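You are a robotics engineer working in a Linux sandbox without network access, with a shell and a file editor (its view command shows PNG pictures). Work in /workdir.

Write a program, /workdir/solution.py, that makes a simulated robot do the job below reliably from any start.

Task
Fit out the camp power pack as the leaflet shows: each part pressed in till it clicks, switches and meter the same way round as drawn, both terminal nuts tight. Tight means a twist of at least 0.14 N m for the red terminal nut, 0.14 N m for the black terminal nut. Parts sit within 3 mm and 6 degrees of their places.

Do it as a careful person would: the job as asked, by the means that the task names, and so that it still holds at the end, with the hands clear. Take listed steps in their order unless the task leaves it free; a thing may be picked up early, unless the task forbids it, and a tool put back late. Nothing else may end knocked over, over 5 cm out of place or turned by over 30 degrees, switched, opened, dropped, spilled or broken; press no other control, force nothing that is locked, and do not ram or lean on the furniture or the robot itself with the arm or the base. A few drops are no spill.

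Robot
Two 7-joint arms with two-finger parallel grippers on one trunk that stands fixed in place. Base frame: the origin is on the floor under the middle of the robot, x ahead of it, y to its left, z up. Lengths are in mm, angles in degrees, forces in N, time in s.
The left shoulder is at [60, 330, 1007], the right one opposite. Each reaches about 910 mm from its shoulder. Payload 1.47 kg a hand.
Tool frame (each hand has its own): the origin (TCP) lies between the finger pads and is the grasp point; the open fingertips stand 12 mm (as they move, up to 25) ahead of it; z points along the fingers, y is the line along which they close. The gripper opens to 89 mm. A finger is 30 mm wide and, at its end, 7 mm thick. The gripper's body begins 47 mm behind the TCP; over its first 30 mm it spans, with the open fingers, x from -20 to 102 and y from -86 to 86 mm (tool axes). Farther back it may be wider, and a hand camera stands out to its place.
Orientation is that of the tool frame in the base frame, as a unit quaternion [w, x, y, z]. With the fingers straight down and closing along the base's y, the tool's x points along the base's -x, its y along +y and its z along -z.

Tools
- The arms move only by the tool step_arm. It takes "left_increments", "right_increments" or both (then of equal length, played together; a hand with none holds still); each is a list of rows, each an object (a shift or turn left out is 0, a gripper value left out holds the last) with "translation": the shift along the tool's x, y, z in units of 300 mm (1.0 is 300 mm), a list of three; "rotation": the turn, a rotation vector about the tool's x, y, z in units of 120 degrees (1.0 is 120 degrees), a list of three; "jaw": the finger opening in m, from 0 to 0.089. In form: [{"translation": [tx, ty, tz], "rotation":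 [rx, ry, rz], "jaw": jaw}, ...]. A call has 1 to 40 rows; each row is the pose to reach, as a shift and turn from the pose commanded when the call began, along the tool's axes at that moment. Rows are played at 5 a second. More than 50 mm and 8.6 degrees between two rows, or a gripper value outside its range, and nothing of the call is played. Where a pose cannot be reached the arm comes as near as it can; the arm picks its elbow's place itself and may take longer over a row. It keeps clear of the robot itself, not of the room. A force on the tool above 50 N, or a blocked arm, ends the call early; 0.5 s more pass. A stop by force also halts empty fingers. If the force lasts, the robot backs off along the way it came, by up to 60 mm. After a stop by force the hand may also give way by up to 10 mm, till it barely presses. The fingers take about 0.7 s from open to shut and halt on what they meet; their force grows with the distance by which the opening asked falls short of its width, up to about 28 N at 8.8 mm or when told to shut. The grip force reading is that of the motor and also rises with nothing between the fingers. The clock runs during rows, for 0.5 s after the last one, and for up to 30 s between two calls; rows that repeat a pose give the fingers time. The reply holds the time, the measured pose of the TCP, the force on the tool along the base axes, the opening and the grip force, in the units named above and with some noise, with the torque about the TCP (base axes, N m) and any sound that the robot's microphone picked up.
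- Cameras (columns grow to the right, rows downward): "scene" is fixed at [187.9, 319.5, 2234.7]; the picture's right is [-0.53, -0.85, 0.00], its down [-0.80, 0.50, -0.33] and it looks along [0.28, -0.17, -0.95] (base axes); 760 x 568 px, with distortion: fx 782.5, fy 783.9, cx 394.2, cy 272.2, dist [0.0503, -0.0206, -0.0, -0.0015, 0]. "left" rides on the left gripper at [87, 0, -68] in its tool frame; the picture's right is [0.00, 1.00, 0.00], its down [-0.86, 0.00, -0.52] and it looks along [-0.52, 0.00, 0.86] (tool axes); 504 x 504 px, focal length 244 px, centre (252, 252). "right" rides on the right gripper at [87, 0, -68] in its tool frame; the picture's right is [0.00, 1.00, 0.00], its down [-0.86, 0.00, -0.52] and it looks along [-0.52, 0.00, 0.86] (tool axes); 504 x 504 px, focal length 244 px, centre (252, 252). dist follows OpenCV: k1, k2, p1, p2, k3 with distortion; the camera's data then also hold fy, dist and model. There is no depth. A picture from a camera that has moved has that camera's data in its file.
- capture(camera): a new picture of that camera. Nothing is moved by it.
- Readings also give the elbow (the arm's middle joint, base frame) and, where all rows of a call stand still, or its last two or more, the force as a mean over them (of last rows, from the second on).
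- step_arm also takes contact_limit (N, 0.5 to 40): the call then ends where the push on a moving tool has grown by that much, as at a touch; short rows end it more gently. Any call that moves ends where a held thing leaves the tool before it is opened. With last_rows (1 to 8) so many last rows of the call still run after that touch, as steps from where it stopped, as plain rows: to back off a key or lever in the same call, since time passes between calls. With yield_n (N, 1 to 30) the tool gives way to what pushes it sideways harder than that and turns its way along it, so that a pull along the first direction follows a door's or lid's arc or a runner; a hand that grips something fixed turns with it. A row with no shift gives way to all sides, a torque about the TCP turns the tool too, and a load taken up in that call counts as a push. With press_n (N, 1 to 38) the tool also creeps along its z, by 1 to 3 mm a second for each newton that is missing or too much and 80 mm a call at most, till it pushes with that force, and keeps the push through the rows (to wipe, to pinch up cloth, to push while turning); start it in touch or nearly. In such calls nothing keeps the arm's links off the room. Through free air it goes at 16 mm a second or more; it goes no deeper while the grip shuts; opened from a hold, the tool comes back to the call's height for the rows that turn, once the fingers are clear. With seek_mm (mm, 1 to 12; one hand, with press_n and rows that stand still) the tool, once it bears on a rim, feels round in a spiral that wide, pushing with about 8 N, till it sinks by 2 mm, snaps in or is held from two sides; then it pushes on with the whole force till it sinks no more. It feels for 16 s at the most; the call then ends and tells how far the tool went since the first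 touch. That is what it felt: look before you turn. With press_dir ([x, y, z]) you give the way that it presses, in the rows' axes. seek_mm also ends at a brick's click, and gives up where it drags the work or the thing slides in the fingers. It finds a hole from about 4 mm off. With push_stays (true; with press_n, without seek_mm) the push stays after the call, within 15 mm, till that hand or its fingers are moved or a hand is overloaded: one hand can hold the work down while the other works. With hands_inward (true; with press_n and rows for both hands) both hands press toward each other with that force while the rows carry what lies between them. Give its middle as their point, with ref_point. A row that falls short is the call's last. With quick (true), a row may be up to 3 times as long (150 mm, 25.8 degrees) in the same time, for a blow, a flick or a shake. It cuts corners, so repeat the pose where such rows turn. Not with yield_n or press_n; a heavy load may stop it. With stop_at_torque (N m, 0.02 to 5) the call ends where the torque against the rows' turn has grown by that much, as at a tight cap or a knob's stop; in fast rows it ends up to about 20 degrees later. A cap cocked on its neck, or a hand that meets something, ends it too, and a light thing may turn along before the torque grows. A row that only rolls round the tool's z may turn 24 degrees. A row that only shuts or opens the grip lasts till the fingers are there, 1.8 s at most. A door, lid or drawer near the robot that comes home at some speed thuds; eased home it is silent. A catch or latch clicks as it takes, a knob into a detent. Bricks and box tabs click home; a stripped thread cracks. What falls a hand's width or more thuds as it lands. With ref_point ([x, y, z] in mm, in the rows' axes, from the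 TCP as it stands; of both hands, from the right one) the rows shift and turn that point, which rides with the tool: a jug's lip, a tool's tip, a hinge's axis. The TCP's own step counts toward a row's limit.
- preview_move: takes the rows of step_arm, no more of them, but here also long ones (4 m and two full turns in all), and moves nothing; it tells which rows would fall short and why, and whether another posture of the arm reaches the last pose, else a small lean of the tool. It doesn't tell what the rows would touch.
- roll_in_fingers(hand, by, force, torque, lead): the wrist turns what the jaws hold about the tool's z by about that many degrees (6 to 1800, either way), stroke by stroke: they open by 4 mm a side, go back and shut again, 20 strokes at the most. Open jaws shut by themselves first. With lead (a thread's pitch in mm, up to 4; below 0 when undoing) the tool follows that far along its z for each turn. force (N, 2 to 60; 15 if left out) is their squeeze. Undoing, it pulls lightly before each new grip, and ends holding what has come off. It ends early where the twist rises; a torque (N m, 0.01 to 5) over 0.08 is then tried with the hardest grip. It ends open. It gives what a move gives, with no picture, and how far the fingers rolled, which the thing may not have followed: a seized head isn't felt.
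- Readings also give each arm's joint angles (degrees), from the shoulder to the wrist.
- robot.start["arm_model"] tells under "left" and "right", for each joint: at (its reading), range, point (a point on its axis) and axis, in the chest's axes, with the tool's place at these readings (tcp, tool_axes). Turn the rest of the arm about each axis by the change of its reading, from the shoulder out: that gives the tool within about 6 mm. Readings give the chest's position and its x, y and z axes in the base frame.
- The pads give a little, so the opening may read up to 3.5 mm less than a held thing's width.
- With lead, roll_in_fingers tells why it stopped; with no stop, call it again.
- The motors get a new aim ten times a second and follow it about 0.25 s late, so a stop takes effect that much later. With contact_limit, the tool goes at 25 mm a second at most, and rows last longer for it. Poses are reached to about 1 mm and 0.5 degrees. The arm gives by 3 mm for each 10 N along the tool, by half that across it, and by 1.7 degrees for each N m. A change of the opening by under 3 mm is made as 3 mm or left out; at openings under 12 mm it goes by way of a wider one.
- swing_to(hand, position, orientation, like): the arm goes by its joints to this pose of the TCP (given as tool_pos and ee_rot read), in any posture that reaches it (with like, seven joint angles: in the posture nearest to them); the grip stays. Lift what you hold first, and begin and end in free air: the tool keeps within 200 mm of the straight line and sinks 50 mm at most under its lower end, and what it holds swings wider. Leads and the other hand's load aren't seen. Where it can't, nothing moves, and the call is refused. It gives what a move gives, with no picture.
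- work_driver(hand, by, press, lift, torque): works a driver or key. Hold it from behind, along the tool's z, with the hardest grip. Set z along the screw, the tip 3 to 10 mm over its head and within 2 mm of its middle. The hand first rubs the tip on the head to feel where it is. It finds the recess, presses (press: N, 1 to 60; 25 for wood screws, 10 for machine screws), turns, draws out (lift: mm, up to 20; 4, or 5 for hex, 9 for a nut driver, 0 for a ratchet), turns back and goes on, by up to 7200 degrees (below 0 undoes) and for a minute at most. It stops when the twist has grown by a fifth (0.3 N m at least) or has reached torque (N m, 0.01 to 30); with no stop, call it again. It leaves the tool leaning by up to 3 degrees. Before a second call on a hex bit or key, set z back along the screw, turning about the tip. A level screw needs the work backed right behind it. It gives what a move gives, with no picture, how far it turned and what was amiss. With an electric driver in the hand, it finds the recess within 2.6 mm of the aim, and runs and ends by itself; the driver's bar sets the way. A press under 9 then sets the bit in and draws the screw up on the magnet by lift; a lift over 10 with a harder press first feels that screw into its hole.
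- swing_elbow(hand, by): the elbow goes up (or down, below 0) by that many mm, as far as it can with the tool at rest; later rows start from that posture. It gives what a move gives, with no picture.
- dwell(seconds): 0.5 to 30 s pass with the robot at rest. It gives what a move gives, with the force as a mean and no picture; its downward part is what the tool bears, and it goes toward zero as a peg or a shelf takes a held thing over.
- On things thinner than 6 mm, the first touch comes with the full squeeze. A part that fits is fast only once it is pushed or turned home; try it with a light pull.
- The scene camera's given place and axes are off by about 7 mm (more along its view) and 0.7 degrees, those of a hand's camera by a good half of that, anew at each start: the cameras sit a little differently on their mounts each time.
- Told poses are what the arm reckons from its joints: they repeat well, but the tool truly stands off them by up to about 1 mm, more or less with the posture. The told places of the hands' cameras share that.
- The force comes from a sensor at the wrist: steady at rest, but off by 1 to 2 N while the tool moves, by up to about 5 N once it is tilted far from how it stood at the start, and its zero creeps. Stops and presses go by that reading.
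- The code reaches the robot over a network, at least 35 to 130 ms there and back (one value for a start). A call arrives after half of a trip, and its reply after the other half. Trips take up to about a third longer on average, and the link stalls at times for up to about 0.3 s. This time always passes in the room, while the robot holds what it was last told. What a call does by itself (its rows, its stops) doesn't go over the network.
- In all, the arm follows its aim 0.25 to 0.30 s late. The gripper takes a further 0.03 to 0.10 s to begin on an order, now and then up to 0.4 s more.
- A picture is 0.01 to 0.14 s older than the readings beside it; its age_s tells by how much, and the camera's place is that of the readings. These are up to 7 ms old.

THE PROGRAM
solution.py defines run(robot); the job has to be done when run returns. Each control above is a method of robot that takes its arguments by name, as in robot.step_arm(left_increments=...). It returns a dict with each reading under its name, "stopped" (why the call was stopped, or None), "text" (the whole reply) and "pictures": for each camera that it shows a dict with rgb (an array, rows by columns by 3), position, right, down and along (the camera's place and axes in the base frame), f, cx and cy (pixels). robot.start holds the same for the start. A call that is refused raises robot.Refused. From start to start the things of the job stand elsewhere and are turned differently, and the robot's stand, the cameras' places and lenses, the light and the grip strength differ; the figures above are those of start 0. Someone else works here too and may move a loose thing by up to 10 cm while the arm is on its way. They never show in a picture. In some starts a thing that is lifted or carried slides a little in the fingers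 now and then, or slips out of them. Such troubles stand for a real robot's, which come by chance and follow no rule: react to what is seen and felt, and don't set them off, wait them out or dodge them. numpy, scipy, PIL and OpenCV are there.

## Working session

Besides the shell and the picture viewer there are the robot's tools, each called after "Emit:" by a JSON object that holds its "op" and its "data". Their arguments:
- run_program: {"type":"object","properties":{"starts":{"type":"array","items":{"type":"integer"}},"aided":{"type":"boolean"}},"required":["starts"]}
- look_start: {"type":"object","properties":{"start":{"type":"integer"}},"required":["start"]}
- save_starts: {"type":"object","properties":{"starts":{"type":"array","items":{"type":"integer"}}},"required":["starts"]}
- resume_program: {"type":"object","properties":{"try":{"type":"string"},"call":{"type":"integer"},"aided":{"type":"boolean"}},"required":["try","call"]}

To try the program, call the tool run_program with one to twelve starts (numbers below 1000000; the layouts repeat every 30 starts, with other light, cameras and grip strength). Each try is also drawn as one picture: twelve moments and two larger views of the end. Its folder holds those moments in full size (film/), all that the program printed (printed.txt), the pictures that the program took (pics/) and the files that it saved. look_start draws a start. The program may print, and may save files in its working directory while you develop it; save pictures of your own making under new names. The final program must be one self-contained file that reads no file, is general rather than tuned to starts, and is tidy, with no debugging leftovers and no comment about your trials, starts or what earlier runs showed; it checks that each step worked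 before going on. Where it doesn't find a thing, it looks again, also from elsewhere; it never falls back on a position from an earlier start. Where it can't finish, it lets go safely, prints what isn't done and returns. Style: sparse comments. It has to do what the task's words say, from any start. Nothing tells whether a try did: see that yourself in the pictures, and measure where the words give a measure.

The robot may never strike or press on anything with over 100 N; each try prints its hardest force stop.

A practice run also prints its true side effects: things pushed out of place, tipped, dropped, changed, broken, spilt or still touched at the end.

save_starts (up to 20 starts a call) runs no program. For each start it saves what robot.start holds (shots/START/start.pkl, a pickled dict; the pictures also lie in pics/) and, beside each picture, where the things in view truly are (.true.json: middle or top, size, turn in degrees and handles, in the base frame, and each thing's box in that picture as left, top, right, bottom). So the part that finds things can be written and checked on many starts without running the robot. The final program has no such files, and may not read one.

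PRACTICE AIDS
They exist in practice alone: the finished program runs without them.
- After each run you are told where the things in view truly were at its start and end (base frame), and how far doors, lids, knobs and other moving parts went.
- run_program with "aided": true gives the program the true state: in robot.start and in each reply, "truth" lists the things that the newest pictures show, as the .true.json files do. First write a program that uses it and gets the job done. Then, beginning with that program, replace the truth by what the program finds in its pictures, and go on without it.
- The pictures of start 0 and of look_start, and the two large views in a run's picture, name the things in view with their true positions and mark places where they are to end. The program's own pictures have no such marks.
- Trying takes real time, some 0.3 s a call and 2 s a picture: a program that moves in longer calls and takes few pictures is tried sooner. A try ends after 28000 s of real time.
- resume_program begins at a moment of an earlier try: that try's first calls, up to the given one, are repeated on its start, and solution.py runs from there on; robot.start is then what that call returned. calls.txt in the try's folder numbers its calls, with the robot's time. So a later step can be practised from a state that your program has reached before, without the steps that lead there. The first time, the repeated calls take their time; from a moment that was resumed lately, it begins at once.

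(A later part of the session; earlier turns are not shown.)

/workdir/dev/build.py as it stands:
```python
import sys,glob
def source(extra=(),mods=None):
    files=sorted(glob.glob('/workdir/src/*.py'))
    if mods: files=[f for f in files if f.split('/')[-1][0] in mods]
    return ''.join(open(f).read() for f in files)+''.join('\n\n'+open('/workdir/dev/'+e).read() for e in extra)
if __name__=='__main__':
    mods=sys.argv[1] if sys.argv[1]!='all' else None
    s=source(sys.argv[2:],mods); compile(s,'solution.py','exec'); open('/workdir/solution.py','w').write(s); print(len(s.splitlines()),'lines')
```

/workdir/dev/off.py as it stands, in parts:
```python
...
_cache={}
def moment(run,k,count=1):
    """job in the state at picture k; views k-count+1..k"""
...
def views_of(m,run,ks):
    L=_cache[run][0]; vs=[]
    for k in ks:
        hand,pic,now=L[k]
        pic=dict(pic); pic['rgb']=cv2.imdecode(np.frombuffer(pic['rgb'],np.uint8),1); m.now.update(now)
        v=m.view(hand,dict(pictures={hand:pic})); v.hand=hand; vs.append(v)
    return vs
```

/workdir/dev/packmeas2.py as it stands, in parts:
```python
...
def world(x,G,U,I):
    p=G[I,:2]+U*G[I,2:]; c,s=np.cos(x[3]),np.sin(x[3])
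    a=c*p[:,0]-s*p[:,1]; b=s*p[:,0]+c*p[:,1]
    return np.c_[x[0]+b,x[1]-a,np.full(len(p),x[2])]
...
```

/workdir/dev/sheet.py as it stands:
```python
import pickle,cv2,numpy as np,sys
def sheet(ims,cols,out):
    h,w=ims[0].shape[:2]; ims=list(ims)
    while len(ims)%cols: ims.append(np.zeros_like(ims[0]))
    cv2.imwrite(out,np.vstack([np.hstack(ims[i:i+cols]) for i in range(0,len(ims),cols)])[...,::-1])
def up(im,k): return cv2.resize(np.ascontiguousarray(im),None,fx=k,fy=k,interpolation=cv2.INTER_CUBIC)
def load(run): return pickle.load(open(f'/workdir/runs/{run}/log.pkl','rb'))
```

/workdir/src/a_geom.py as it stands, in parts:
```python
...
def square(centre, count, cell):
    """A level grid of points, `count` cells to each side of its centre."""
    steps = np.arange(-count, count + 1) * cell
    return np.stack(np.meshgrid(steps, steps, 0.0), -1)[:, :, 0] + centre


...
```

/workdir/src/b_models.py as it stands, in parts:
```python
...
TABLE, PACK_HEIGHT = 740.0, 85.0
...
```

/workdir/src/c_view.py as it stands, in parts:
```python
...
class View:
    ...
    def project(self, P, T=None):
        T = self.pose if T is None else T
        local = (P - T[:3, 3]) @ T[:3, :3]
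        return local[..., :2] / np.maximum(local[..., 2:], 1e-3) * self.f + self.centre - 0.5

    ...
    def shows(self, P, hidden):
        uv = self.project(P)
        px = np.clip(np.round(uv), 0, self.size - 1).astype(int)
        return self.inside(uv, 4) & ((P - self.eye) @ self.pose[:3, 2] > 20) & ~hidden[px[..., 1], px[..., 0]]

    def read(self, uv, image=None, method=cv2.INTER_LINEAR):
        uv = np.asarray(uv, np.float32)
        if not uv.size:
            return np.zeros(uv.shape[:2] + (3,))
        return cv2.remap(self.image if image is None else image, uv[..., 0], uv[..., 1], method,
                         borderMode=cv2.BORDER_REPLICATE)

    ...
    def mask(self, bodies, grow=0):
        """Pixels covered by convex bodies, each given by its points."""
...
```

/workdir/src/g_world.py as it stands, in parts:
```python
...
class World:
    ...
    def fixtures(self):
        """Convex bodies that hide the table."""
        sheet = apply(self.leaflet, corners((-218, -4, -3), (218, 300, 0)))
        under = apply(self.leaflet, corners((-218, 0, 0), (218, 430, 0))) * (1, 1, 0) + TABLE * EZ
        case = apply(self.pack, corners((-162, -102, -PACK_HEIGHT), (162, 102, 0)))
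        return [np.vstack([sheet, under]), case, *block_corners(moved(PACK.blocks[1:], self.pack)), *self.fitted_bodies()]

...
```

View /tmp/a.png

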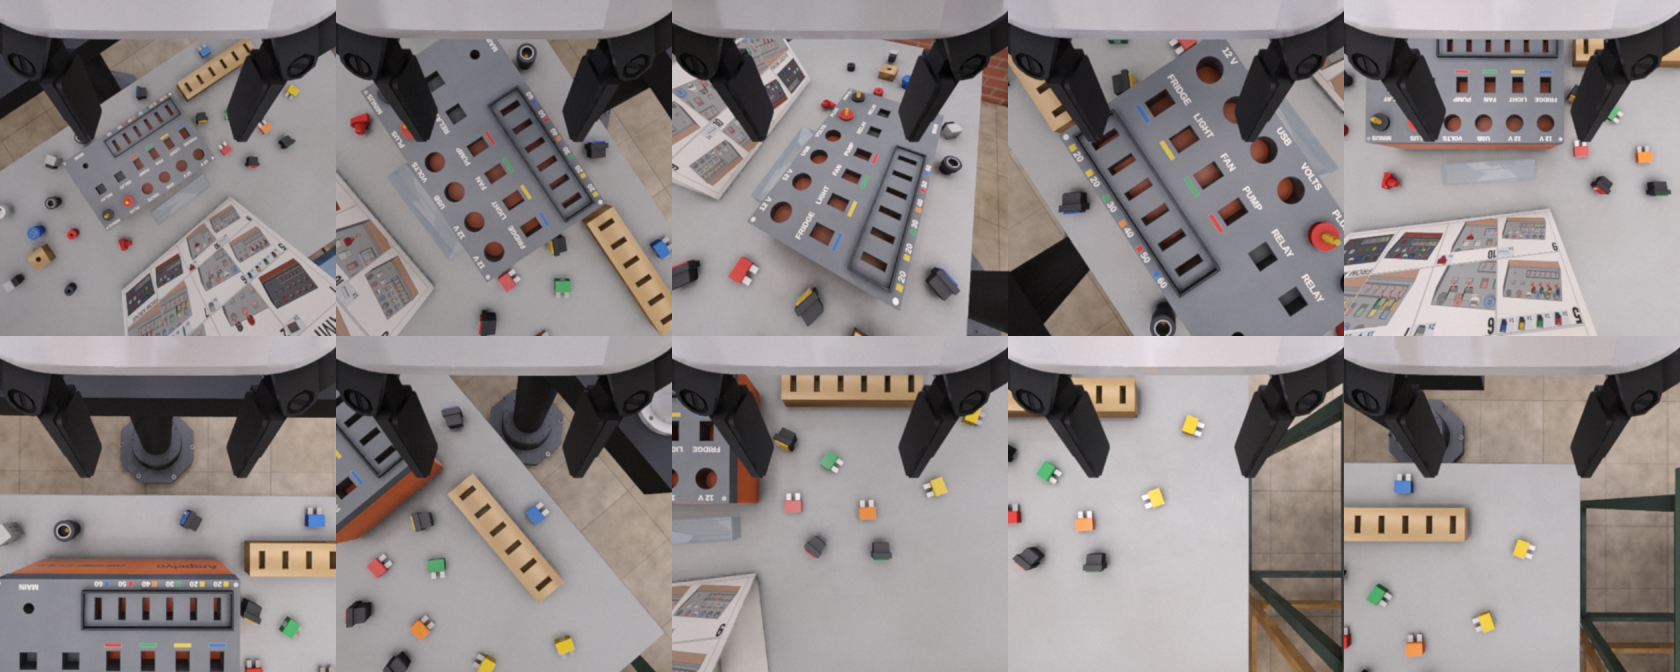

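```bash
cd /workdir/dev; export OMP_NUM_THREADS=1 OPENBLAS_NUM_THREADS=1; sed -n 1,215p ../src/c_view.py; cat > t_tmp.py <<'E'
from off import *
for d in sorted(glob.glob('/workdir/runs/029_*')+glob.glob('/workdir/runs/03[01]_*')):
    run=d.split('/')[-1]
    try: m,_=moment(run,22)
    except Exception as e: continue
    L=__import__('off')._cache[run][0]
    out=[]; T=m.world.table
    for v in views_of(m,run,range(0,len(L)))[:120]:
        P=square((600,0,TABLE),60,10.); ok=v.shows(P,v.hidden|v.mask(m.world.fixtures(),4))&(np.abs(P[...,1])<600)&(P[...,0]>T[0,0]+20)&(P[...,0]<T[2,0]-20)&(np.linalg.norm(P-v.eye,axis=2)<450)
        if ok.sum()>60: out.append(np.median(v.read(v.project(P))[ok].mean(1)))
    print(run,np.percentile(out,[0,10,50,90,100]),T[:,:2].round().ravel(),flush=True)
E
python t_tmp.py
```

```text
# ---------------------------------------------------------------- pictures

class Camera:
    """What has been learnt about one hand camera."""

    def __init__(self):
        self.offset = np.zeros(6)
        self.grey = None


class View:
    """One picture, with colours scaled so that the table is 1."""

    def __init__(self, picture, camera, tool, robot):
        self.camera, self.tool, self.robot = camera, tool, robot
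        self.rgb = picture["rgb"]
        self.f, self.centre = picture["f"], np.array([picture["cx"], picture["cy"]])
        u, _, vt = np.linalg.svd(np.column_stack([picture["right"], picture["down"], picture["along"]]))
        self.told = pose(u @ vt, picture["position"])
        self.size = np.array(self.rgb.shape[1::-1])
        self.nudge = np.zeros(3)
        self.update()

    def placed(self, offset, nudge):
        return shift(*nudge) @ self.told @ pose(rotvec(offset[3:]), offset[:3])

    def update(self):
        self.pose = self.placed(self.camera.offset, self.nudge)
        self.eye = self.pose[:3, 3]
        grey = self.camera.grey if self.camera.grey is not None else np.median(self.rgb, (0, 1))
        self.image = cv2.GaussianBlur((self.rgb / grey).astype(np.float32), (0, 0), 0.6)
        self.hidden = self.mask(block_corners(self.robot), 2)

    def project(self, P, T=None):
        T = self.pose if T is None else T
        local = (P - T[:3, 3]) @ T[:3, :3]
        return local[..., :2] / np.maximum(local[..., 2:], 1e-3) * self.f + self.centre - 0.5

    def rays(self, uv):
        flat = (np.asarray(uv, float) + 0.5 - self.centre) / self.f
        return np.concatenate([flat, np.ones_like(flat[..., :1])], -1) @ self.pose[:3, :3].T

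    def on_plane(self, uv, z):
        d = self.rays(uv)
        return self.eye + d * ((z - self.eye[2]) / np.minimum(d[..., 2:], -1e-3))

    def inside(self, uv, margin=2):
        return np.all((uv >= margin) & (uv <= self.size - 1 - margin), axis=-1)

    def shows(self, P, hidden):
        uv = self.project(P)
        px = np.clip(np.round(uv), 0, self.size - 1).astype(int)
        return self.inside(uv, 4) & ((P - self.eye) @ self.pose[:3, 2] > 20) & ~hidden[px[..., 1], px[..., 0]]

    def read(self, uv, image=None, method=cv2.INTER_LINEAR):
        uv = np.asarray(uv, np.float32)
        if not uv.size:
            return np.zeros(uv.shape[:2] + (3,))
        return cv2.remap(self.image if image is None else image, uv[..., 0], uv[..., 1], method,
                         borderMode=cv2.BORDER_REPLICATE)

    def hull(self, P):
        depth = (P - self.eye) @ self.pose[:3, 2] - 10
        if np.any(depth < 0):
            i, j = np.nonzero((depth[:, None] > 0) & (depth < 0))
            P = np.vstack([P[depth > 0], P[i] + (P[j] - P[i]) * (depth[i] / (depth[i] - depth[j]))[:, None]])
        return cv2.convexHull(self.project(P).astype(np.float32))[:, 0]

    def mask(self, bodies, grow=0):
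        """Pixels covered by convex bodies, each given by its points."""
        out = np.zeros(self.rgb.shape[:2], np.uint8)
        for P in bodies:
            if np.any((P - self.eye) @ self.pose[:3, 2] > 10):
                cv2.fillConvexPoly(out, np.round(self.hull(P) * 16).astype(np.int32), 1, shift=4)
        if grow:
            out = cv2.dilate(out, cv2.getStructuringElement(cv2.MORPH_ELLIPSE, (2 * grow + 1,) * 2))
        return out > 0


class Outline:
    """The edges of a shape that a view should show, and the colour step expected across each.

    Edges are left out where the mask `hidden` covers them, where blocks in `screens` stand
    before them, and below the height `floor`.
    """

    def __init__(self, view, shape, T, paint=None, hidden=None, ground="table", screens=None, floor=0.0):
        eye = apply(inv(T), view.eye)
        sight = shape.sample - eye
        facing = np.einsum("nij,nj->ni", shape.faces, unit(sight)) < -0.03
        rim = facing[:, 0] != facing[:, 1]
        flat = np.array([s.flat for s in shape.solids])[shape.owner]
        keep = np.where(flat, facing[:, 1], rim | (facing.all(1) & shape.sharp))
        P = apply(T, shape.sample)
        uv = view.project(P)
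        keep &= P[:, 2] > floor
        if screens is None:
            keep &= view.shows(P, view.hidden if hidden is None else hidden)
        else:
            keep &= view.shows(P, np.zeros_like(view.hidden))
            keep[keep] = first_hit(screens, view.eye, P[keep] - view.eye) > 1
        i = np.flatnonzero(keep)
        reach = np.linalg.norm(sight[i], axis=1)
        i = i[shape.cast(eye, sight[i])[0] > 1 - 0.3 / reach]
        along = view.project(P[i] + shape.tangent[i] @ T[:3, :3].T * 0.2) - uv[i]
        long_enough = np.linalg.norm(along, axis=1) > 0.06 * view.f / np.linalg.norm(sight[i], axis=1)
        i, along = i[long_enough], unit(along[long_enough])
        self.view, self.points, self.tangent = view, shape.sample[i], shape.tangent[i]
        self.uv, self.normal = uv[i], np.c_[along[:, 1], -along[:, 0]]
        palette = np.array([COLOURS[s.tint(paint)] for s in shape.solids] + [COLOURS[ground]])
        sides = [shape.cast(eye, view.rays(self.uv + sign * 1.3 * self.normal) @ T[:3, :3])[1] for sign in (1, -1)]
        step = self.steps(palette, *sides)
        self.step, self.known = unit(step), np.linalg.norm(step, axis=1) > 0.3

    @staticmethod
    def steps(palette, ahead, behind):
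        return palette[ahead] - palette[behind]

    def search(self, reach):
        """Finds each edge across its line; returns the image points and their weights."""
        s = np.arange(-reach - 0.5, reach + 0.6, 0.25)
        values = self.view.read(self.uv[:, None] + self.normal[:, None] * s[:, None], method=cv2.INTER_CUBIC)
        slope, s = values[:, 4:] - values[:, :-4], s[2:-2]
        strength = np.where(self.known[:, None], np.einsum("nsc,nc->ns", slope, self.step), np.linalg.norm(slope, axis=2))
        best = (strength * np.exp(-0.35 * (s / reach) ** 2)).argmax(1)
        rows = np.arange(len(best))
        for _ in range(3):
            best = np.clip(best, 1, len(s) - 2)
            best += np.sign(strength[rows, best + 1] - strength[rows, best - 1]).astype(int) * (
                np.maximum(strength[rows, best + 1], strength[rows, best - 1]) > strength[rows, best])
        peak = (best > 0) & (best < len(s) - 1)
        best = np.clip(best, 1, len(s) - 2)
        a, b, c = (strength[rows, best + k] for k in (-1, 0, 1))
        self.offset = s[best] + 0.25 * np.clip(0.5 * (a - c) / np.minimum(a - 2 * b + c, -1e-6), -1, 1)
        self.weight = peak * np.clip((b - 0.025) / 0.12, 0, 1) * np.where(self.known, 1.0, 0.5)
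        self.found = self.uv + self.normal * self.offset[:, None]
        return self

    def error(self, T, camera=None):
        return ((self.view.project(apply(T, self.points), camera) - self.found) * self.normal).sum(1)

    def support(self):
        """Share of the expected edges that the picture shows in their place."""
        if len(self.uv) < 8:
            return 0.0
        self.search(2.0)
        full = np.where(self.known, 1.0, 0.25)
        hit = np.minimum(self.weight * 2.5, 1) * np.exp(-(self.offset / 0.9) ** 2)
        return float((hit * full).sum() / full.sum())


class ShadedOutline(Outline):
    """The outline of a part in the hand's shadow, before a ground of any brightness."""

    @staticmethod
    def steps(palette, ahead, behind):
        shade = np.log(palette + 0.12)
        step = shade[ahead] - shade[behind]
        on_rim, black = (ahead < 0) != (behind < 0), shade[np.maximum(ahead, behind)].max(1) < -0.6
        return step - step.mean(1, keepdims=True) * (on_rim & ~black)[:, None]

    def scores(self, T, moves, line):
        """How plainly the picture shows the edges that run along a line, after each of some moves."""
        k = np.flatnonzero(np.abs(self.tangent @ T[:3, :3].T @ line) > 0.6)
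        if len(k) < 5:
            return np.zeros(len(moves))
        points, tangent, normal, known = self.points[k], self.tangent[k], self.normal[k], self.known[k]
        between = points[:, None] - points
        apart = np.linalg.norm(between, axis=2)
        same_edge = (np.linalg.norm(np.cross(between, tangent), axis=2) <= 0.3 * apart) & (apart < 9) & (tangent @ tangent.T > 0.7)
        uv, shade = self.view.project(apply(T, points) + moves[:, None]), np.log(self.view.image + 0.12)
        slope = same_edge / same_edge.sum(1, keepdims=True) @ (self.view.read(uv + 0.9 * normal, shade)
                                                               - self.view.read(uv - 0.9 * normal, shade))
        step = self.step[k] * known[:, None]
        along = (slope * step).sum(2)
        rest = np.linalg.norm(slope - along[..., None] * step, axis=2)
        return np.tanh((along + np.where(known, 0.4, 1.0) * rest) / 0.3).mean(1)


def support(outlines):
    return float(np.average([o.support() for o in outlines], weights=[len(o.uv) + 1 for o in outlines]))


def refine(outlines, shape, T, sigma, reaches=(4, 3, 2, 1.5), axes=None):
    """Moves a pose until the shape's edges meet those in the pictures.

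    `outlines(T)` gives the outlines at a pose; `sigma` is the doubt about the given pose,
    in mm along and degrees about `axes` through the shape's middle.
    """
    frame = pose(np.eye(3) if axes is None else axes, apply(T, shape.middle))
    local = inv(frame) @ T
    sigma = np.asarray(sigma, float)

    def at(x):
        return frame @ pose(rotvec(np.radians(x[3:])), x[:3]) @ local

    x = np.zeros(6)
    for reach in reaches:
        lines = [o.search(reach) for o in outlines(at(x)) if len(o.uv) >= 4]
        if not lines:
            break
        weight = np.concatenate([o.weight for o in lines])

        def errors(x):
            return np.concatenate([o.error(at(x)) for o in lines])

        J = np.column_stack([(errors(x + d) - errors(x)) / 0.02 for d in np.eye(6) * 0.02])
        for scale in np.linspace(reach * 0.5, max(0.35, reach * 0.22), 4):
            r = errors(x)
            w = weight / (1 + (r / scale) ** 2) ** 2 / 0.8 ** 2
            H = J.T @ (J * w[:, None]) + np.diag(sigma ** -2)
            x = x - np.linalg.solve(H, J.T @ (w * r) + x / sigma ** 2)
    return at(x)
029_start30 [0.9  0.97 1.05 1.14 1.25] [ 444.  643.  450. -645. 1062. -643. 1056.  645.]
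029_start31 [0.81 0.94 1.03 1.1  1.2 ] [ 197.  594.  197. -694.  789. -694.  789.  594.]
029_start32 [0.87 0.95 1.03 1.1  1.16] [ 444.  743.  450. -545. 1078. -542. 1072.  746.]
029_start33 [0.87 0.94 1.01 1.11 1.2 ] [ 348.  644.  346. -644.  950. -645.  952.  643.]
029_start35 [0.85 0.94 1.01 1.07 1.16] [ 247.  744.  247. -544.  859. -544.  859.  744.]
029_start36 [0.89 0.95 1.02 1.09 1.14] [ 300.  594.  294. -694.  894. -697.  900.  591.]
029_start51 [0.9  0.94 1.01 1.08 1.17] [ 250.  845.  245. -443.  857. -445.  862.  843.]
029_start53 [0.81 0.89 1.   1.09 1.16] [ 500.  545.  494. -743. 1122. -746. 1128.  542.]
029_start54 [0.84 0.94 1.04 1.13 1.26] [ 449.  646.  445. -642. 1057. -644. 1061.  644.]
029_start55 [0.89 0.95 1.04 1.12 1.23] [ 396.  643.  398. -645. 1014. -644. 1012.  644.]
030_start37 [0.7  0.96 1.01 1.08 1.17] [ 343.  692.  350. -596.  958. -592.  951.  696.]
030_start38 [0.94 0.98 1.03 1.1  1.17] [ 246.  543.  248. -745.  840. -744.  838.  544.]
030_start39 [0.88 0.96 1.03 1.11 1.26] [ 397.  594.  395. -694.  995. -695.  997.  593.]
030_start40 [0.87 0.94 1.   1.06 1.12] [ 400.  596.  393. -692. 1025. -696. 1032.  592.]
030_start41 [0.91 0.97 1.05 1.12 1.17] [ 394.  593.  401. -699. 1025. -696. 1018.  596.]
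030_start42 [0.9  0.94 1.02 1.09 1.17] [ 401.  693.  392. -591. 1015. -595. 1025.  688.]
030_start43 [0.83 0.91 0.99 1.07 1.14] [ 495.  694.  497. -594. 1117. -594. 1115.  694.]
030_start44 [0.81 0.92 1.02 1.1  1.26] [ 246.  543.  247. -745.  851. -745.  850.  543.]
030_start45 [0.87 0.92 1.01 1.08 1.18] [ 500.  696.  495. -592. 1115. -595. 1120.  693.]
030_start46 [0.83 0.95 1.03 1.1  1.2 ] [ 447.  544.  447. -744. 1051. -745. 1051.  543.]
031_start1 [0.82 0.93 1.   1.08 1.2 ] [ 194.  593.  199. -695.  799. -692.  794.  596.]
031_start10 [0.82 0.92 1.   1.07 1.22] [ 398.  594.  398. -694. 1010. -694. 1010.  594.]
031_start14 [0.74 0.9  1.04 1.15 1.19] [ 243.  542.  251. -746.  855. -742.  847.  546.]
031_start17 [0.83 0.93 1.02 1.09 1.19] [ 193.  592.  200. -696.  784. -693.  777.  595.]
031_start3 [0.87 0.96 1.03 1.13 1.27] [ 345.  383.  349. -645.  897. -643.  893.  385.]
031_start4 [0.8  0.89 0.99 1.05 1.14] [ 302.  496.  293. -792.  901. -796.  910.  492.]
031_start6 [0.71 0.94 1.   1.08 1.13] [ 296.  593.  297. -695.  913. -694.  912.  594.]
031_start8 [0.79 0.93 1.   1.09 1.21] [ 252.  546.  242. -742.  842. -746.  852.  542.]
```

```bash
cd /workdir && wc -l src/*.py && cat src/e_find.py
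```

```text
   258 src/a_geom.py
   105 src/b_models.py
   215 src/c_view.py
   182 src/d_arm.py
   103 src/e_find.py
   219 src/e_stock.py
   113 src/f_grasp.py
   107 src/g_world.py
   163 src/h_move.py
   393 src/i_plan.py
   239 src/j_watch.py
   255 src/k_hands.py
   246 src/l_fit.py
   112 src/m_job.py
  2710 total


# ---------------------------------------------------------------- finding the pack

def find_pack(views):
    """Matches the pack's face against top views at its height; returns the pose and the match."""
    cell = 4.0
    x, y = np.meshgrid(np.arange(-158, 160, cell / 2) - 1, np.arange(-98, 100, cell / 2) - 1)
    hit = PACK.cast(np.array([0, 0, 1e5]), np.c_[x.ravel(), y.ravel(), np.full(x.size, -1e5)])[1]
    face = np.array([COLOURS[s.colour] for s in PACK.solids], np.float32)[hit].reshape(x.shape + (3,))
    face = cv2.GaussianBlur(cv2.resize(face, None, fx=0.5, fy=0.5, interpolation=cv2.INTER_AREA), (0, 0), 0.8)
    grid = np.stack(np.meshgrid(np.arange(-480, 480, cell), np.arange(-480, 480, cell), 0.0), -1)[:, :, 0]
    best = (-1.0, None)
    for view in views:
        image = cv2.GaussianBlur(view.image, (0, 0), 1.5)
        image[view.hidden] = np.median(image[~view.hidden], 0)
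        for yaw in range(-180, 180, 3):
            frame = pose(rot(EZ, yaw), (550, 0, TABLE + PACK_HEIGHT))
            uv = view.project(apply(frame, grid))
            top = np.where(view.inside(uv)[..., None], view.read(uv, image), np.float32(1))
            _, score, _, (col, row) = cv2.minMaxLoc(cv2.matchTemplate(top, face, cv2.TM_CCOEFF_NORMED))
            if score > best[0] and top[row:row + 50, col:col + 80].std() > 0.03:
                best = (score, frame @ shift(*(grid[row, col] + (158, 98, 0))))
    return best[1], best[0]


def calibrate(views, pack, reaches):
    """Fits the cameras' mounts and the pack's pose to the pack's edges in all views."""
    cameras = list(dict.fromkeys(v.camera for v in views))
    prior = np.concatenate([(30, 30, 1.0, 0.2)] + [(4, 4, 4, 0.008, 0.008, 0.008)] * len(cameras)
                           + [(0.25, 0.25, 0.25)] * len(views))
    x = np.concatenate([(0, 0, pack[2, 3] - TABLE - PACK_HEIGHT, 0)] + [c.offset for c in cameras]
                       + [v.nudge for v in views])
    columns = [np.r_[0:4, 4 + 6 * cameras.index(v.camera) + np.arange(6), 4 + 6 * len(cameras) + 3 * k + np.arange(3)]
               for k, v in enumerate(views)]

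    def pack_at(x):
        return pose(rotvec(EZ * x[3]) @ pack[:3, :3], x[:3] + (*pack[:2, 3], TABLE + PACK_HEIGHT))

    def errors(line, x):
        return line.error(pack_at(x), line.view.placed(x[4:10], x[10:13]))

    for reach in reaches:
        lines = [Outline(v, PACK, pack_at(x)).search(reach) for v in views]
        for scale in np.linspace(reach * 0.6, max(0.35, reach * 0.2), 4):
            H, g = np.diag(prior ** -2), x / prior ** 2
            for line, cols in zip(lines, columns):
                r = errors(line, x[cols])
                J = np.column_stack([(errors(line, x[cols] + d) - r) / 1e-4 for d in np.eye(13) * 1e-4])
                w = line.weight / (1 + (r / scale) ** 2) ** 2 / max(1.0, reach / 2) ** 2
                H[np.ix_(cols, cols)] += J.T @ (J * w[:, None])
                g[cols] += J.T @ (w * r)
            x = x - np.linalg.solve(H, g)
        for view, cols in zip(views, columns):
            view.camera.offset, view.nudge = x[cols[4:10]], x[cols[10:]]
            view.update()
    return pack_at(x)


def learn_grey(views, pack):
    """Scales each camera's colours by those of the table round the pack."""
    P = square((*pack[:2, 3], TABLE), 30, 12.0)
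    for camera in {v.camera for v in views}:
        mine = [v for v in views if v.camera is camera]
        camera.grey = np.median(np.vstack([
            v.read(v.project(P), v.rgb)[v.shows(P, v.hidden | v.mask([apply(pack, PACK.points)], 4))] for v in mine]), 0)
        for view in mine:
            view.update()


def find_table(views, pack):
    """The outline of the table, and the leaflet's pose from the lower edge that it stands on."""
    cell, count = 4.0, 200
    frame = pack @ shift(0, 100, TABLE - pack[2, 3])
    P = apply(frame, square(np.zeros(3), count, cell))
    bare = seen = 0.0
    for view in views:
        value = view.image.mean(2)
        busy = cv2.blur(value ** 2, (5, 5)) - cv2.blur(value, (5, 5)) ** 2 > 0.035 ** 2
        plain = (np.ptp(view.image, axis=2) < 0.14 * value) & (value > 0.7) & (value < 1.25) & ~busy
        shown = view.shows(P, view.hidden | view.mask([apply(pack, PACK.points)], 3))
        shown &= np.linalg.norm(P - view.eye, axis=2) < 700
        bare, seen = bare + shown * view.read(view.project(P), np.float32(plain)), seen + shown
    bare = bare / np.maximum(seen, 1)
    top = ndimage.binary_opening(bare > 0.7, np.ones((7, 7)))
    about = np.all(np.abs(apply(inv(pack), P)[..., :2]) < (330, 170), axis=2)
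    parts = ndimage.label(top | about)[0]
    top &= parts == parts[about][0]
    (left, right), (near, far) = (np.flatnonzero(n > 0.35 * n.max())[[0, -1]] for n in (top.sum(0), top.sum(1)))
    evidence = np.zeros(top.shape, np.float32)
    evidence[near + 2:far - 1, left + 2:right - 1] = ((bare - 0.5) * (seen > 0))[near + 2:far - 1, left + 2:right - 1]
    x, y = np.meshgrid(np.arange(-64, 65) * cell, np.arange(-12, 13) * cell)
    template = np.float32((y < -10) | (np.abs(x) > 222 + np.maximum(y, 0))) - ((np.abs(x) < 210) & (y > 0))
    best = (-np.inf, None)
    for yaw in np.arange(-45, 45, 1.5):
        turned = cv2.warpAffine(evidence, cv2.getRotationMatrix2D((count, count), yaw, 1), evidence.shape)
        _, score, _, at = cv2.minMaxLoc(cv2.matchTemplate(turned, template, cv2.TM_CCORR))
        if score > best[0]:
            best = (score, frame @ pose(rot(EZ, yaw)) @ shift(*((np.add(at, (64, 12)) - count) * cell)))
    leaflet = best[1] @ pose(rot(EX, LEAFLET_SLOPE), (0, 6, 5))
    leaflet = refine(lambda T: [Outline(v, LEAFLET, T) for v in views], LEAFLET, leaflet,
                     (8, 5, 2, 0.3, 0.1, 2), (16, 12, 8, 5, 3), best[1][:3, :3])
    return P[[near, near, far, far], [left, right, right, left]], leaflet, best[0] / np.abs(template).sum() * 2
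```

```bash
cd /workdir && cat dev/off.py && ls runs | tail -40 && cat dev/ev.sh dev/seg.sh
```

```text
from build import *; from geo import start, truth; import time, pickle, sys, glob
from sheet import sheet, up
exec(source())
np.set_printoptions(suppress=True,precision=2,linewidth=170)
def load_views(run,body=None):
    n=int(run.split('start')[1]); s=start(n%30)
    class R: start=s
    b=body or Mover(R); vs=[]
    for hand,pic,now in pickle.load(open(f'/workdir/runs/{run}/log.pkl','rb')):
        pic=dict(pic); pic['rgb']=cv2.imdecode(np.frombuffer(pic['rgb'],np.uint8),1); b.now.update(now)
        v=View(pic,b.cameras[hand],b.tool(hand),np.concatenate([b.blocks(hand)[:11],b.blocks(other(hand))])); v.hand=hand; v.now=now; vs.append(v)
    return b,vs
def overlay(v,items,k=2,crop=None):
    im=up(v.rgb,k).copy()
    for shape,T,paint in items:
        for p in Outline(v,shape,T,paint).uv: cv2.circle(im,tuple(np.round(((p+.5)*k-.5)*16).astype(int)),10,(0,255,255),-1,cv2.LINE_AA,4)
    if crop is not None:
        c=np.clip(v.project(crop[0]).round().astype(int),crop[1],504-crop[1]); h=crop[1]
        im=im[(c[1]-h)*k:(c[1]+h)*k,(c[0]-h)*k:(c[0]+h)*k]
    return im
def lying(kind, xy, yaw, rest=0):
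    T = kind.rests[rest]
    h = heading(T[:3, 2]) if abs(T[2, 2]) < 0.9 else 0
    return pose(rot(EZ, yaw - h), (*xy, TABLE)) @ T
def true_things(n):
    out=[]
    for t in truth(n%30):
        w=t['name'].split()
        kind,col={'fuse':(FUSE,w[0]),'module':(SWITCH,w[0]),'relay':(RELAY,'grey'),'meter':(METER,'white'),'outlet':(USB,'blue') if w[0]=='usb' else (LIGHTER,'black')}[w[-1]]
        out.append(Thing(kind,col,lying(kind,t['centre'][:2],t['yaw']+(180 if t['tilt']>45 else 0))))
    return out
def surveyed(run):
    import os
    b,vs=load_views(run); n=int(run.split('start')[1]); f=f'/tmp/cal_{run}.pkl'
    half=len(vs)//2
    if not os.path.exists(f):
        pack=pickle.load(open('/workdir/dev/packs.pkl','rb'))[n%30]; cal=vs[0:4]+vs[half:half+4]
        pack=calibrate([vs[0],vs[half]],pack,(6,4,3)); pack=calibrate(cal,pack,(10,7,5,3,2,1.5))
        pickle.dump((pack,{h:b.cameras[h].offset for h in HANDS}),open(f,'wb'))
    pack,off=pickle.load(open(f,'rb')); b.world.pack=pack
    for h in HANDS:
        b.cameras[h].offset=off[h]; px=[]
        for v in vs:
            if v.hand==h:
                v.nudge=np.zeros(3); v.update()
                g=np.stack(np.meshgrid(np.arange(-560,560,10.),np.arange(-180,200,10.),-85.),-1).reshape(-1,3)
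                uv=v.project(apply(pack,g)); uv=uv[v.inside(uv,4)].round().astype(int); hid=v.hidden|v.mask([apply(pack,PACK.points)],4)
                uv=uv[~hid[uv[:,1],uv[:,0]]]; px.append(v.rgb[uv[:,1],uv[:,0]])
        b.cameras[h].grey=np.median(np.vstack(px),0)
    for v in vs: v.update()
    return b,vs
def prepared(run):
    b,vs=surveyed(run); w=b.world; learn_grey(vs,w.pack); w.table,w.leaflet,_=find_table(vs,w.pack); return b,vs
def compare(things,n):
    errs=[]; bad=[]
    for t in true_things(n):
        c=[x for x in things if np.linalg.norm(x.middle[:2]-t.middle[:2])<15]
        if len(c)!=1 or c[0].kind is not t.kind or c[0].colour!=t.colour or abs(c[0].pose[2,2]-t.pose[2,2])>.2: bad.append((str(t),[str(x) for x in c],t.middle.round())); continue
        x=c[0]; d=x.middle[:2]-t.middle[:2]
        if t.kind.turns and t.pose[2,2]>.9: a=wrap((heading(x.pose[:3,0])-heading(t.pose[:3,0]))*t.kind.turns)/t.kind.turns
        elif t.kind.turns: a=wrap(heading(x.pose[:3,2])-heading(t.pose[:3,2]))
        else: a=0
        errs.append((np.linalg.norm(d),abs(a),str(t)))
    return errs,bad
KINDS={k.name:k for k,_ in STOCK}
def load_world(n,w=None):
    d=pickle.load(open(f'/workdir/dev/worlds/{n%30}.pkl','rb')); things=[]
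    for k,c,T,f in d['things']:
        t=Thing(KINDS[k],c,T); t.fit=f; things.append(t)
    if w is not None: w.pack,w.leaflet,w.table,w.things=d['pack'],d['leaflet'],d['table'],things
    return things
def crops(sights,t,count=3,size=200,text=None):
    out=[]
    for s in best_sights(sights,t.middle,30,count=count):
        v=s.view; h=int(np.clip(1.9*t.kind.radius*v.f/np.linalg.norm(t.middle-v.eye),16,200)); k=size/(2*h)
        c=np.clip(v.project(t.middle).round().astype(int),h,504-h); im=np.clip(s.image*170,0,255).astype(np.uint8); im[s.hidden]=im[s.hidden]*(.7,.7,1)
        im=cv2.resize(im[c[1]-h:c[1]+h,c[0]-h:c[0]+h],(size,size),interpolation=cv2.INTER_CUBIC)
        for p in Outline(v,t.kind.shape,t.pose,t.colour).uv: cv2.circle(im,tuple(np.round(((p-c+h+.5)*k-.5)*16).astype(int)),9,(0,255,255),-1,cv2.LINE_AA,4)
        cv2.putText(im,text or f'{t} {t.fit:.2f}',(2,14),0,.45,(255,255,0),1); out.append(im)
    return out+[np.zeros((size,size,3),np.uint8)]*(count-len(out))
def restore(m,s):
    w=m.world; w.pack,w.leaflet,w.table=s['pack'],s['leaflet'],s['table']; m.site=s['site']
    def th(e):
        t=Thing(KINDS[e[0]],e[1],e[2]); t.fitted=e[3]; return t
    w.things=[th(e) for e in s['things']]
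    m.held={h:(Hold(th(s['held'][h][0]),*s['held'][h][1:]) if h in s['held'] else None) for h in HANDS}
    for h in HANDS: m.cameras[h].offset,m.cameras[h].grey=s['cameras'][h]
_cache={}
def moment(run,k,count=1):
    """job in the state at picture k; views k-count+1..k"""
    if run not in _cache: _cache.clear(); _cache[run]=[pickle.load(open(f'/workdir/runs/{run}/{f}.pkl','rb')) for f in ('log','states')]
    L,S=_cache[run]; n=int(run.split('start')[1])
    class R: start=start(n%30)
    try: R.start={**R.start,**S['model']}
    except KeyError: pass
    m=Job(R); restore(m,S[k]); vs=[]
    for hand,pic,now in L[k-count+1:k+1]:
        pic=dict(pic); pic['rgb']=cv2.imdecode(np.frombuffer(pic['rgb'],np.uint8),1); m.now.update(now)
        v=m.view(hand,dict(pictures={hand:pic})); v.hand=hand; vs.append(v)
    return m,vs
def crop_at(v,P,h,size=250,lines=(),text=''):
    k=size/(2*h); c=np.clip(v.project(P).round().astype(int),h,504-h); im=np.clip(v.image*165,0,255).astype(np.uint8)
    im=cv2.resize(im[c[1]-h:c[1]+h,c[0]-h:c[0]+h],(size,size),interpolation=cv2.INTER_CUBIC)
    for o in lines:
        o.search(2.0)
        for p,w,off in zip(o.uv,o.weight,o.offset): cv2.circle(im,tuple(np.round(((p-c+h+.5)*k-.5)*16).astype(int)),12,(0,255,255) if w>.3 and abs(off)<1 else (255,0,255),-1,cv2.LINE_AA,4)
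    im=np.ascontiguousarray(im[::-1,::-1]); cv2.putText(im,text,(2,14),0,.45,(255,255,0),1); return im
def held_crop(m,v,hand,ground='table',text='',size=250):
    hold=m.held[hand]; T=m.tool(hand)@hold.pose; shape=hold.thing.kind.shape
    screens=np.concatenate([m.blocks(h)[:13] for h in HANDS]+[moved(PACK.blocks[:1],m.world.pack)])
    o=Outline(v,shape,T,hold.thing.colour,ground=ground,screens=screens); mid=apply(T,shape.middle)
    return crop_at(v,mid,int(min(250,1.5*hold.thing.kind.radius*v.f/np.linalg.norm(mid-v.eye))),size,[o],text+f' {o.support():.2f}')
def views_of(m,run,ks):
    L=_cache[run][0]; vs=[]
    for k in ks:
        hand,pic,now=L[k]
        pic=dict(pic); pic['rgb']=cv2.imdecode(np.frombuffer(pic['rgb'],np.uint8),1); m.now.update(now)
        v=m.view(hand,dict(pictures={hand:pic})); v.hand=hand; vs.append(v)
    return vs
027_start12
027_start13
027_start15
027_start2
027_start21
027_start24
027_start25
027_start28
027_start3
027_start7
028_start1
028_start25
029_start30
029_start31
029_start32
029_start33
029_start35
029_start36
029_start51
029_start53
029_start54
029_start55
030_start37
030_start38
030_start39
030_start40
030_start41
030_start42
030_start43
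030_start44
030_start45
030_start46
031_start1
031_start10
031_start14
031_start17
031_start3
031_start4
031_start6
031_start8
#!/bin/bash
# events only
grep -vE "^   [0-9]+ |^     twist|^(TAKE|FIT|CLOSE_IN|HAND_OVER)$|^$" /workdir/runs/$1/trace.txt | sed -E 's/ \([0-9.]+s\)$//; s/ +/ /g; s/\[ /[/g; s/ \]/]/g'
#!/bin/bash
# seg.sh RUN STEP [from-pattern] [maxlines]
awk -v s="^STEP $2 " '$0~s{f=1;next} /^STEP/{f=0} f' /workdir/runs/$1/trace.txt | awk -v p="${3:-.}" '$0~p{f=1} f' | sed -E "s/ q=\[[^]]*\]//; s/\{'contact_limit': ([0-9.]+)\}/c\1/; s/, 'press_dir'[^]]*\]//; s/\|[0-9]+\]/]/; s/ +/ /g; s/,//g; s/\([0-9.]+s\)//; s/^ //" | head -${4:-60} | cut -c1-${5:-130}
```

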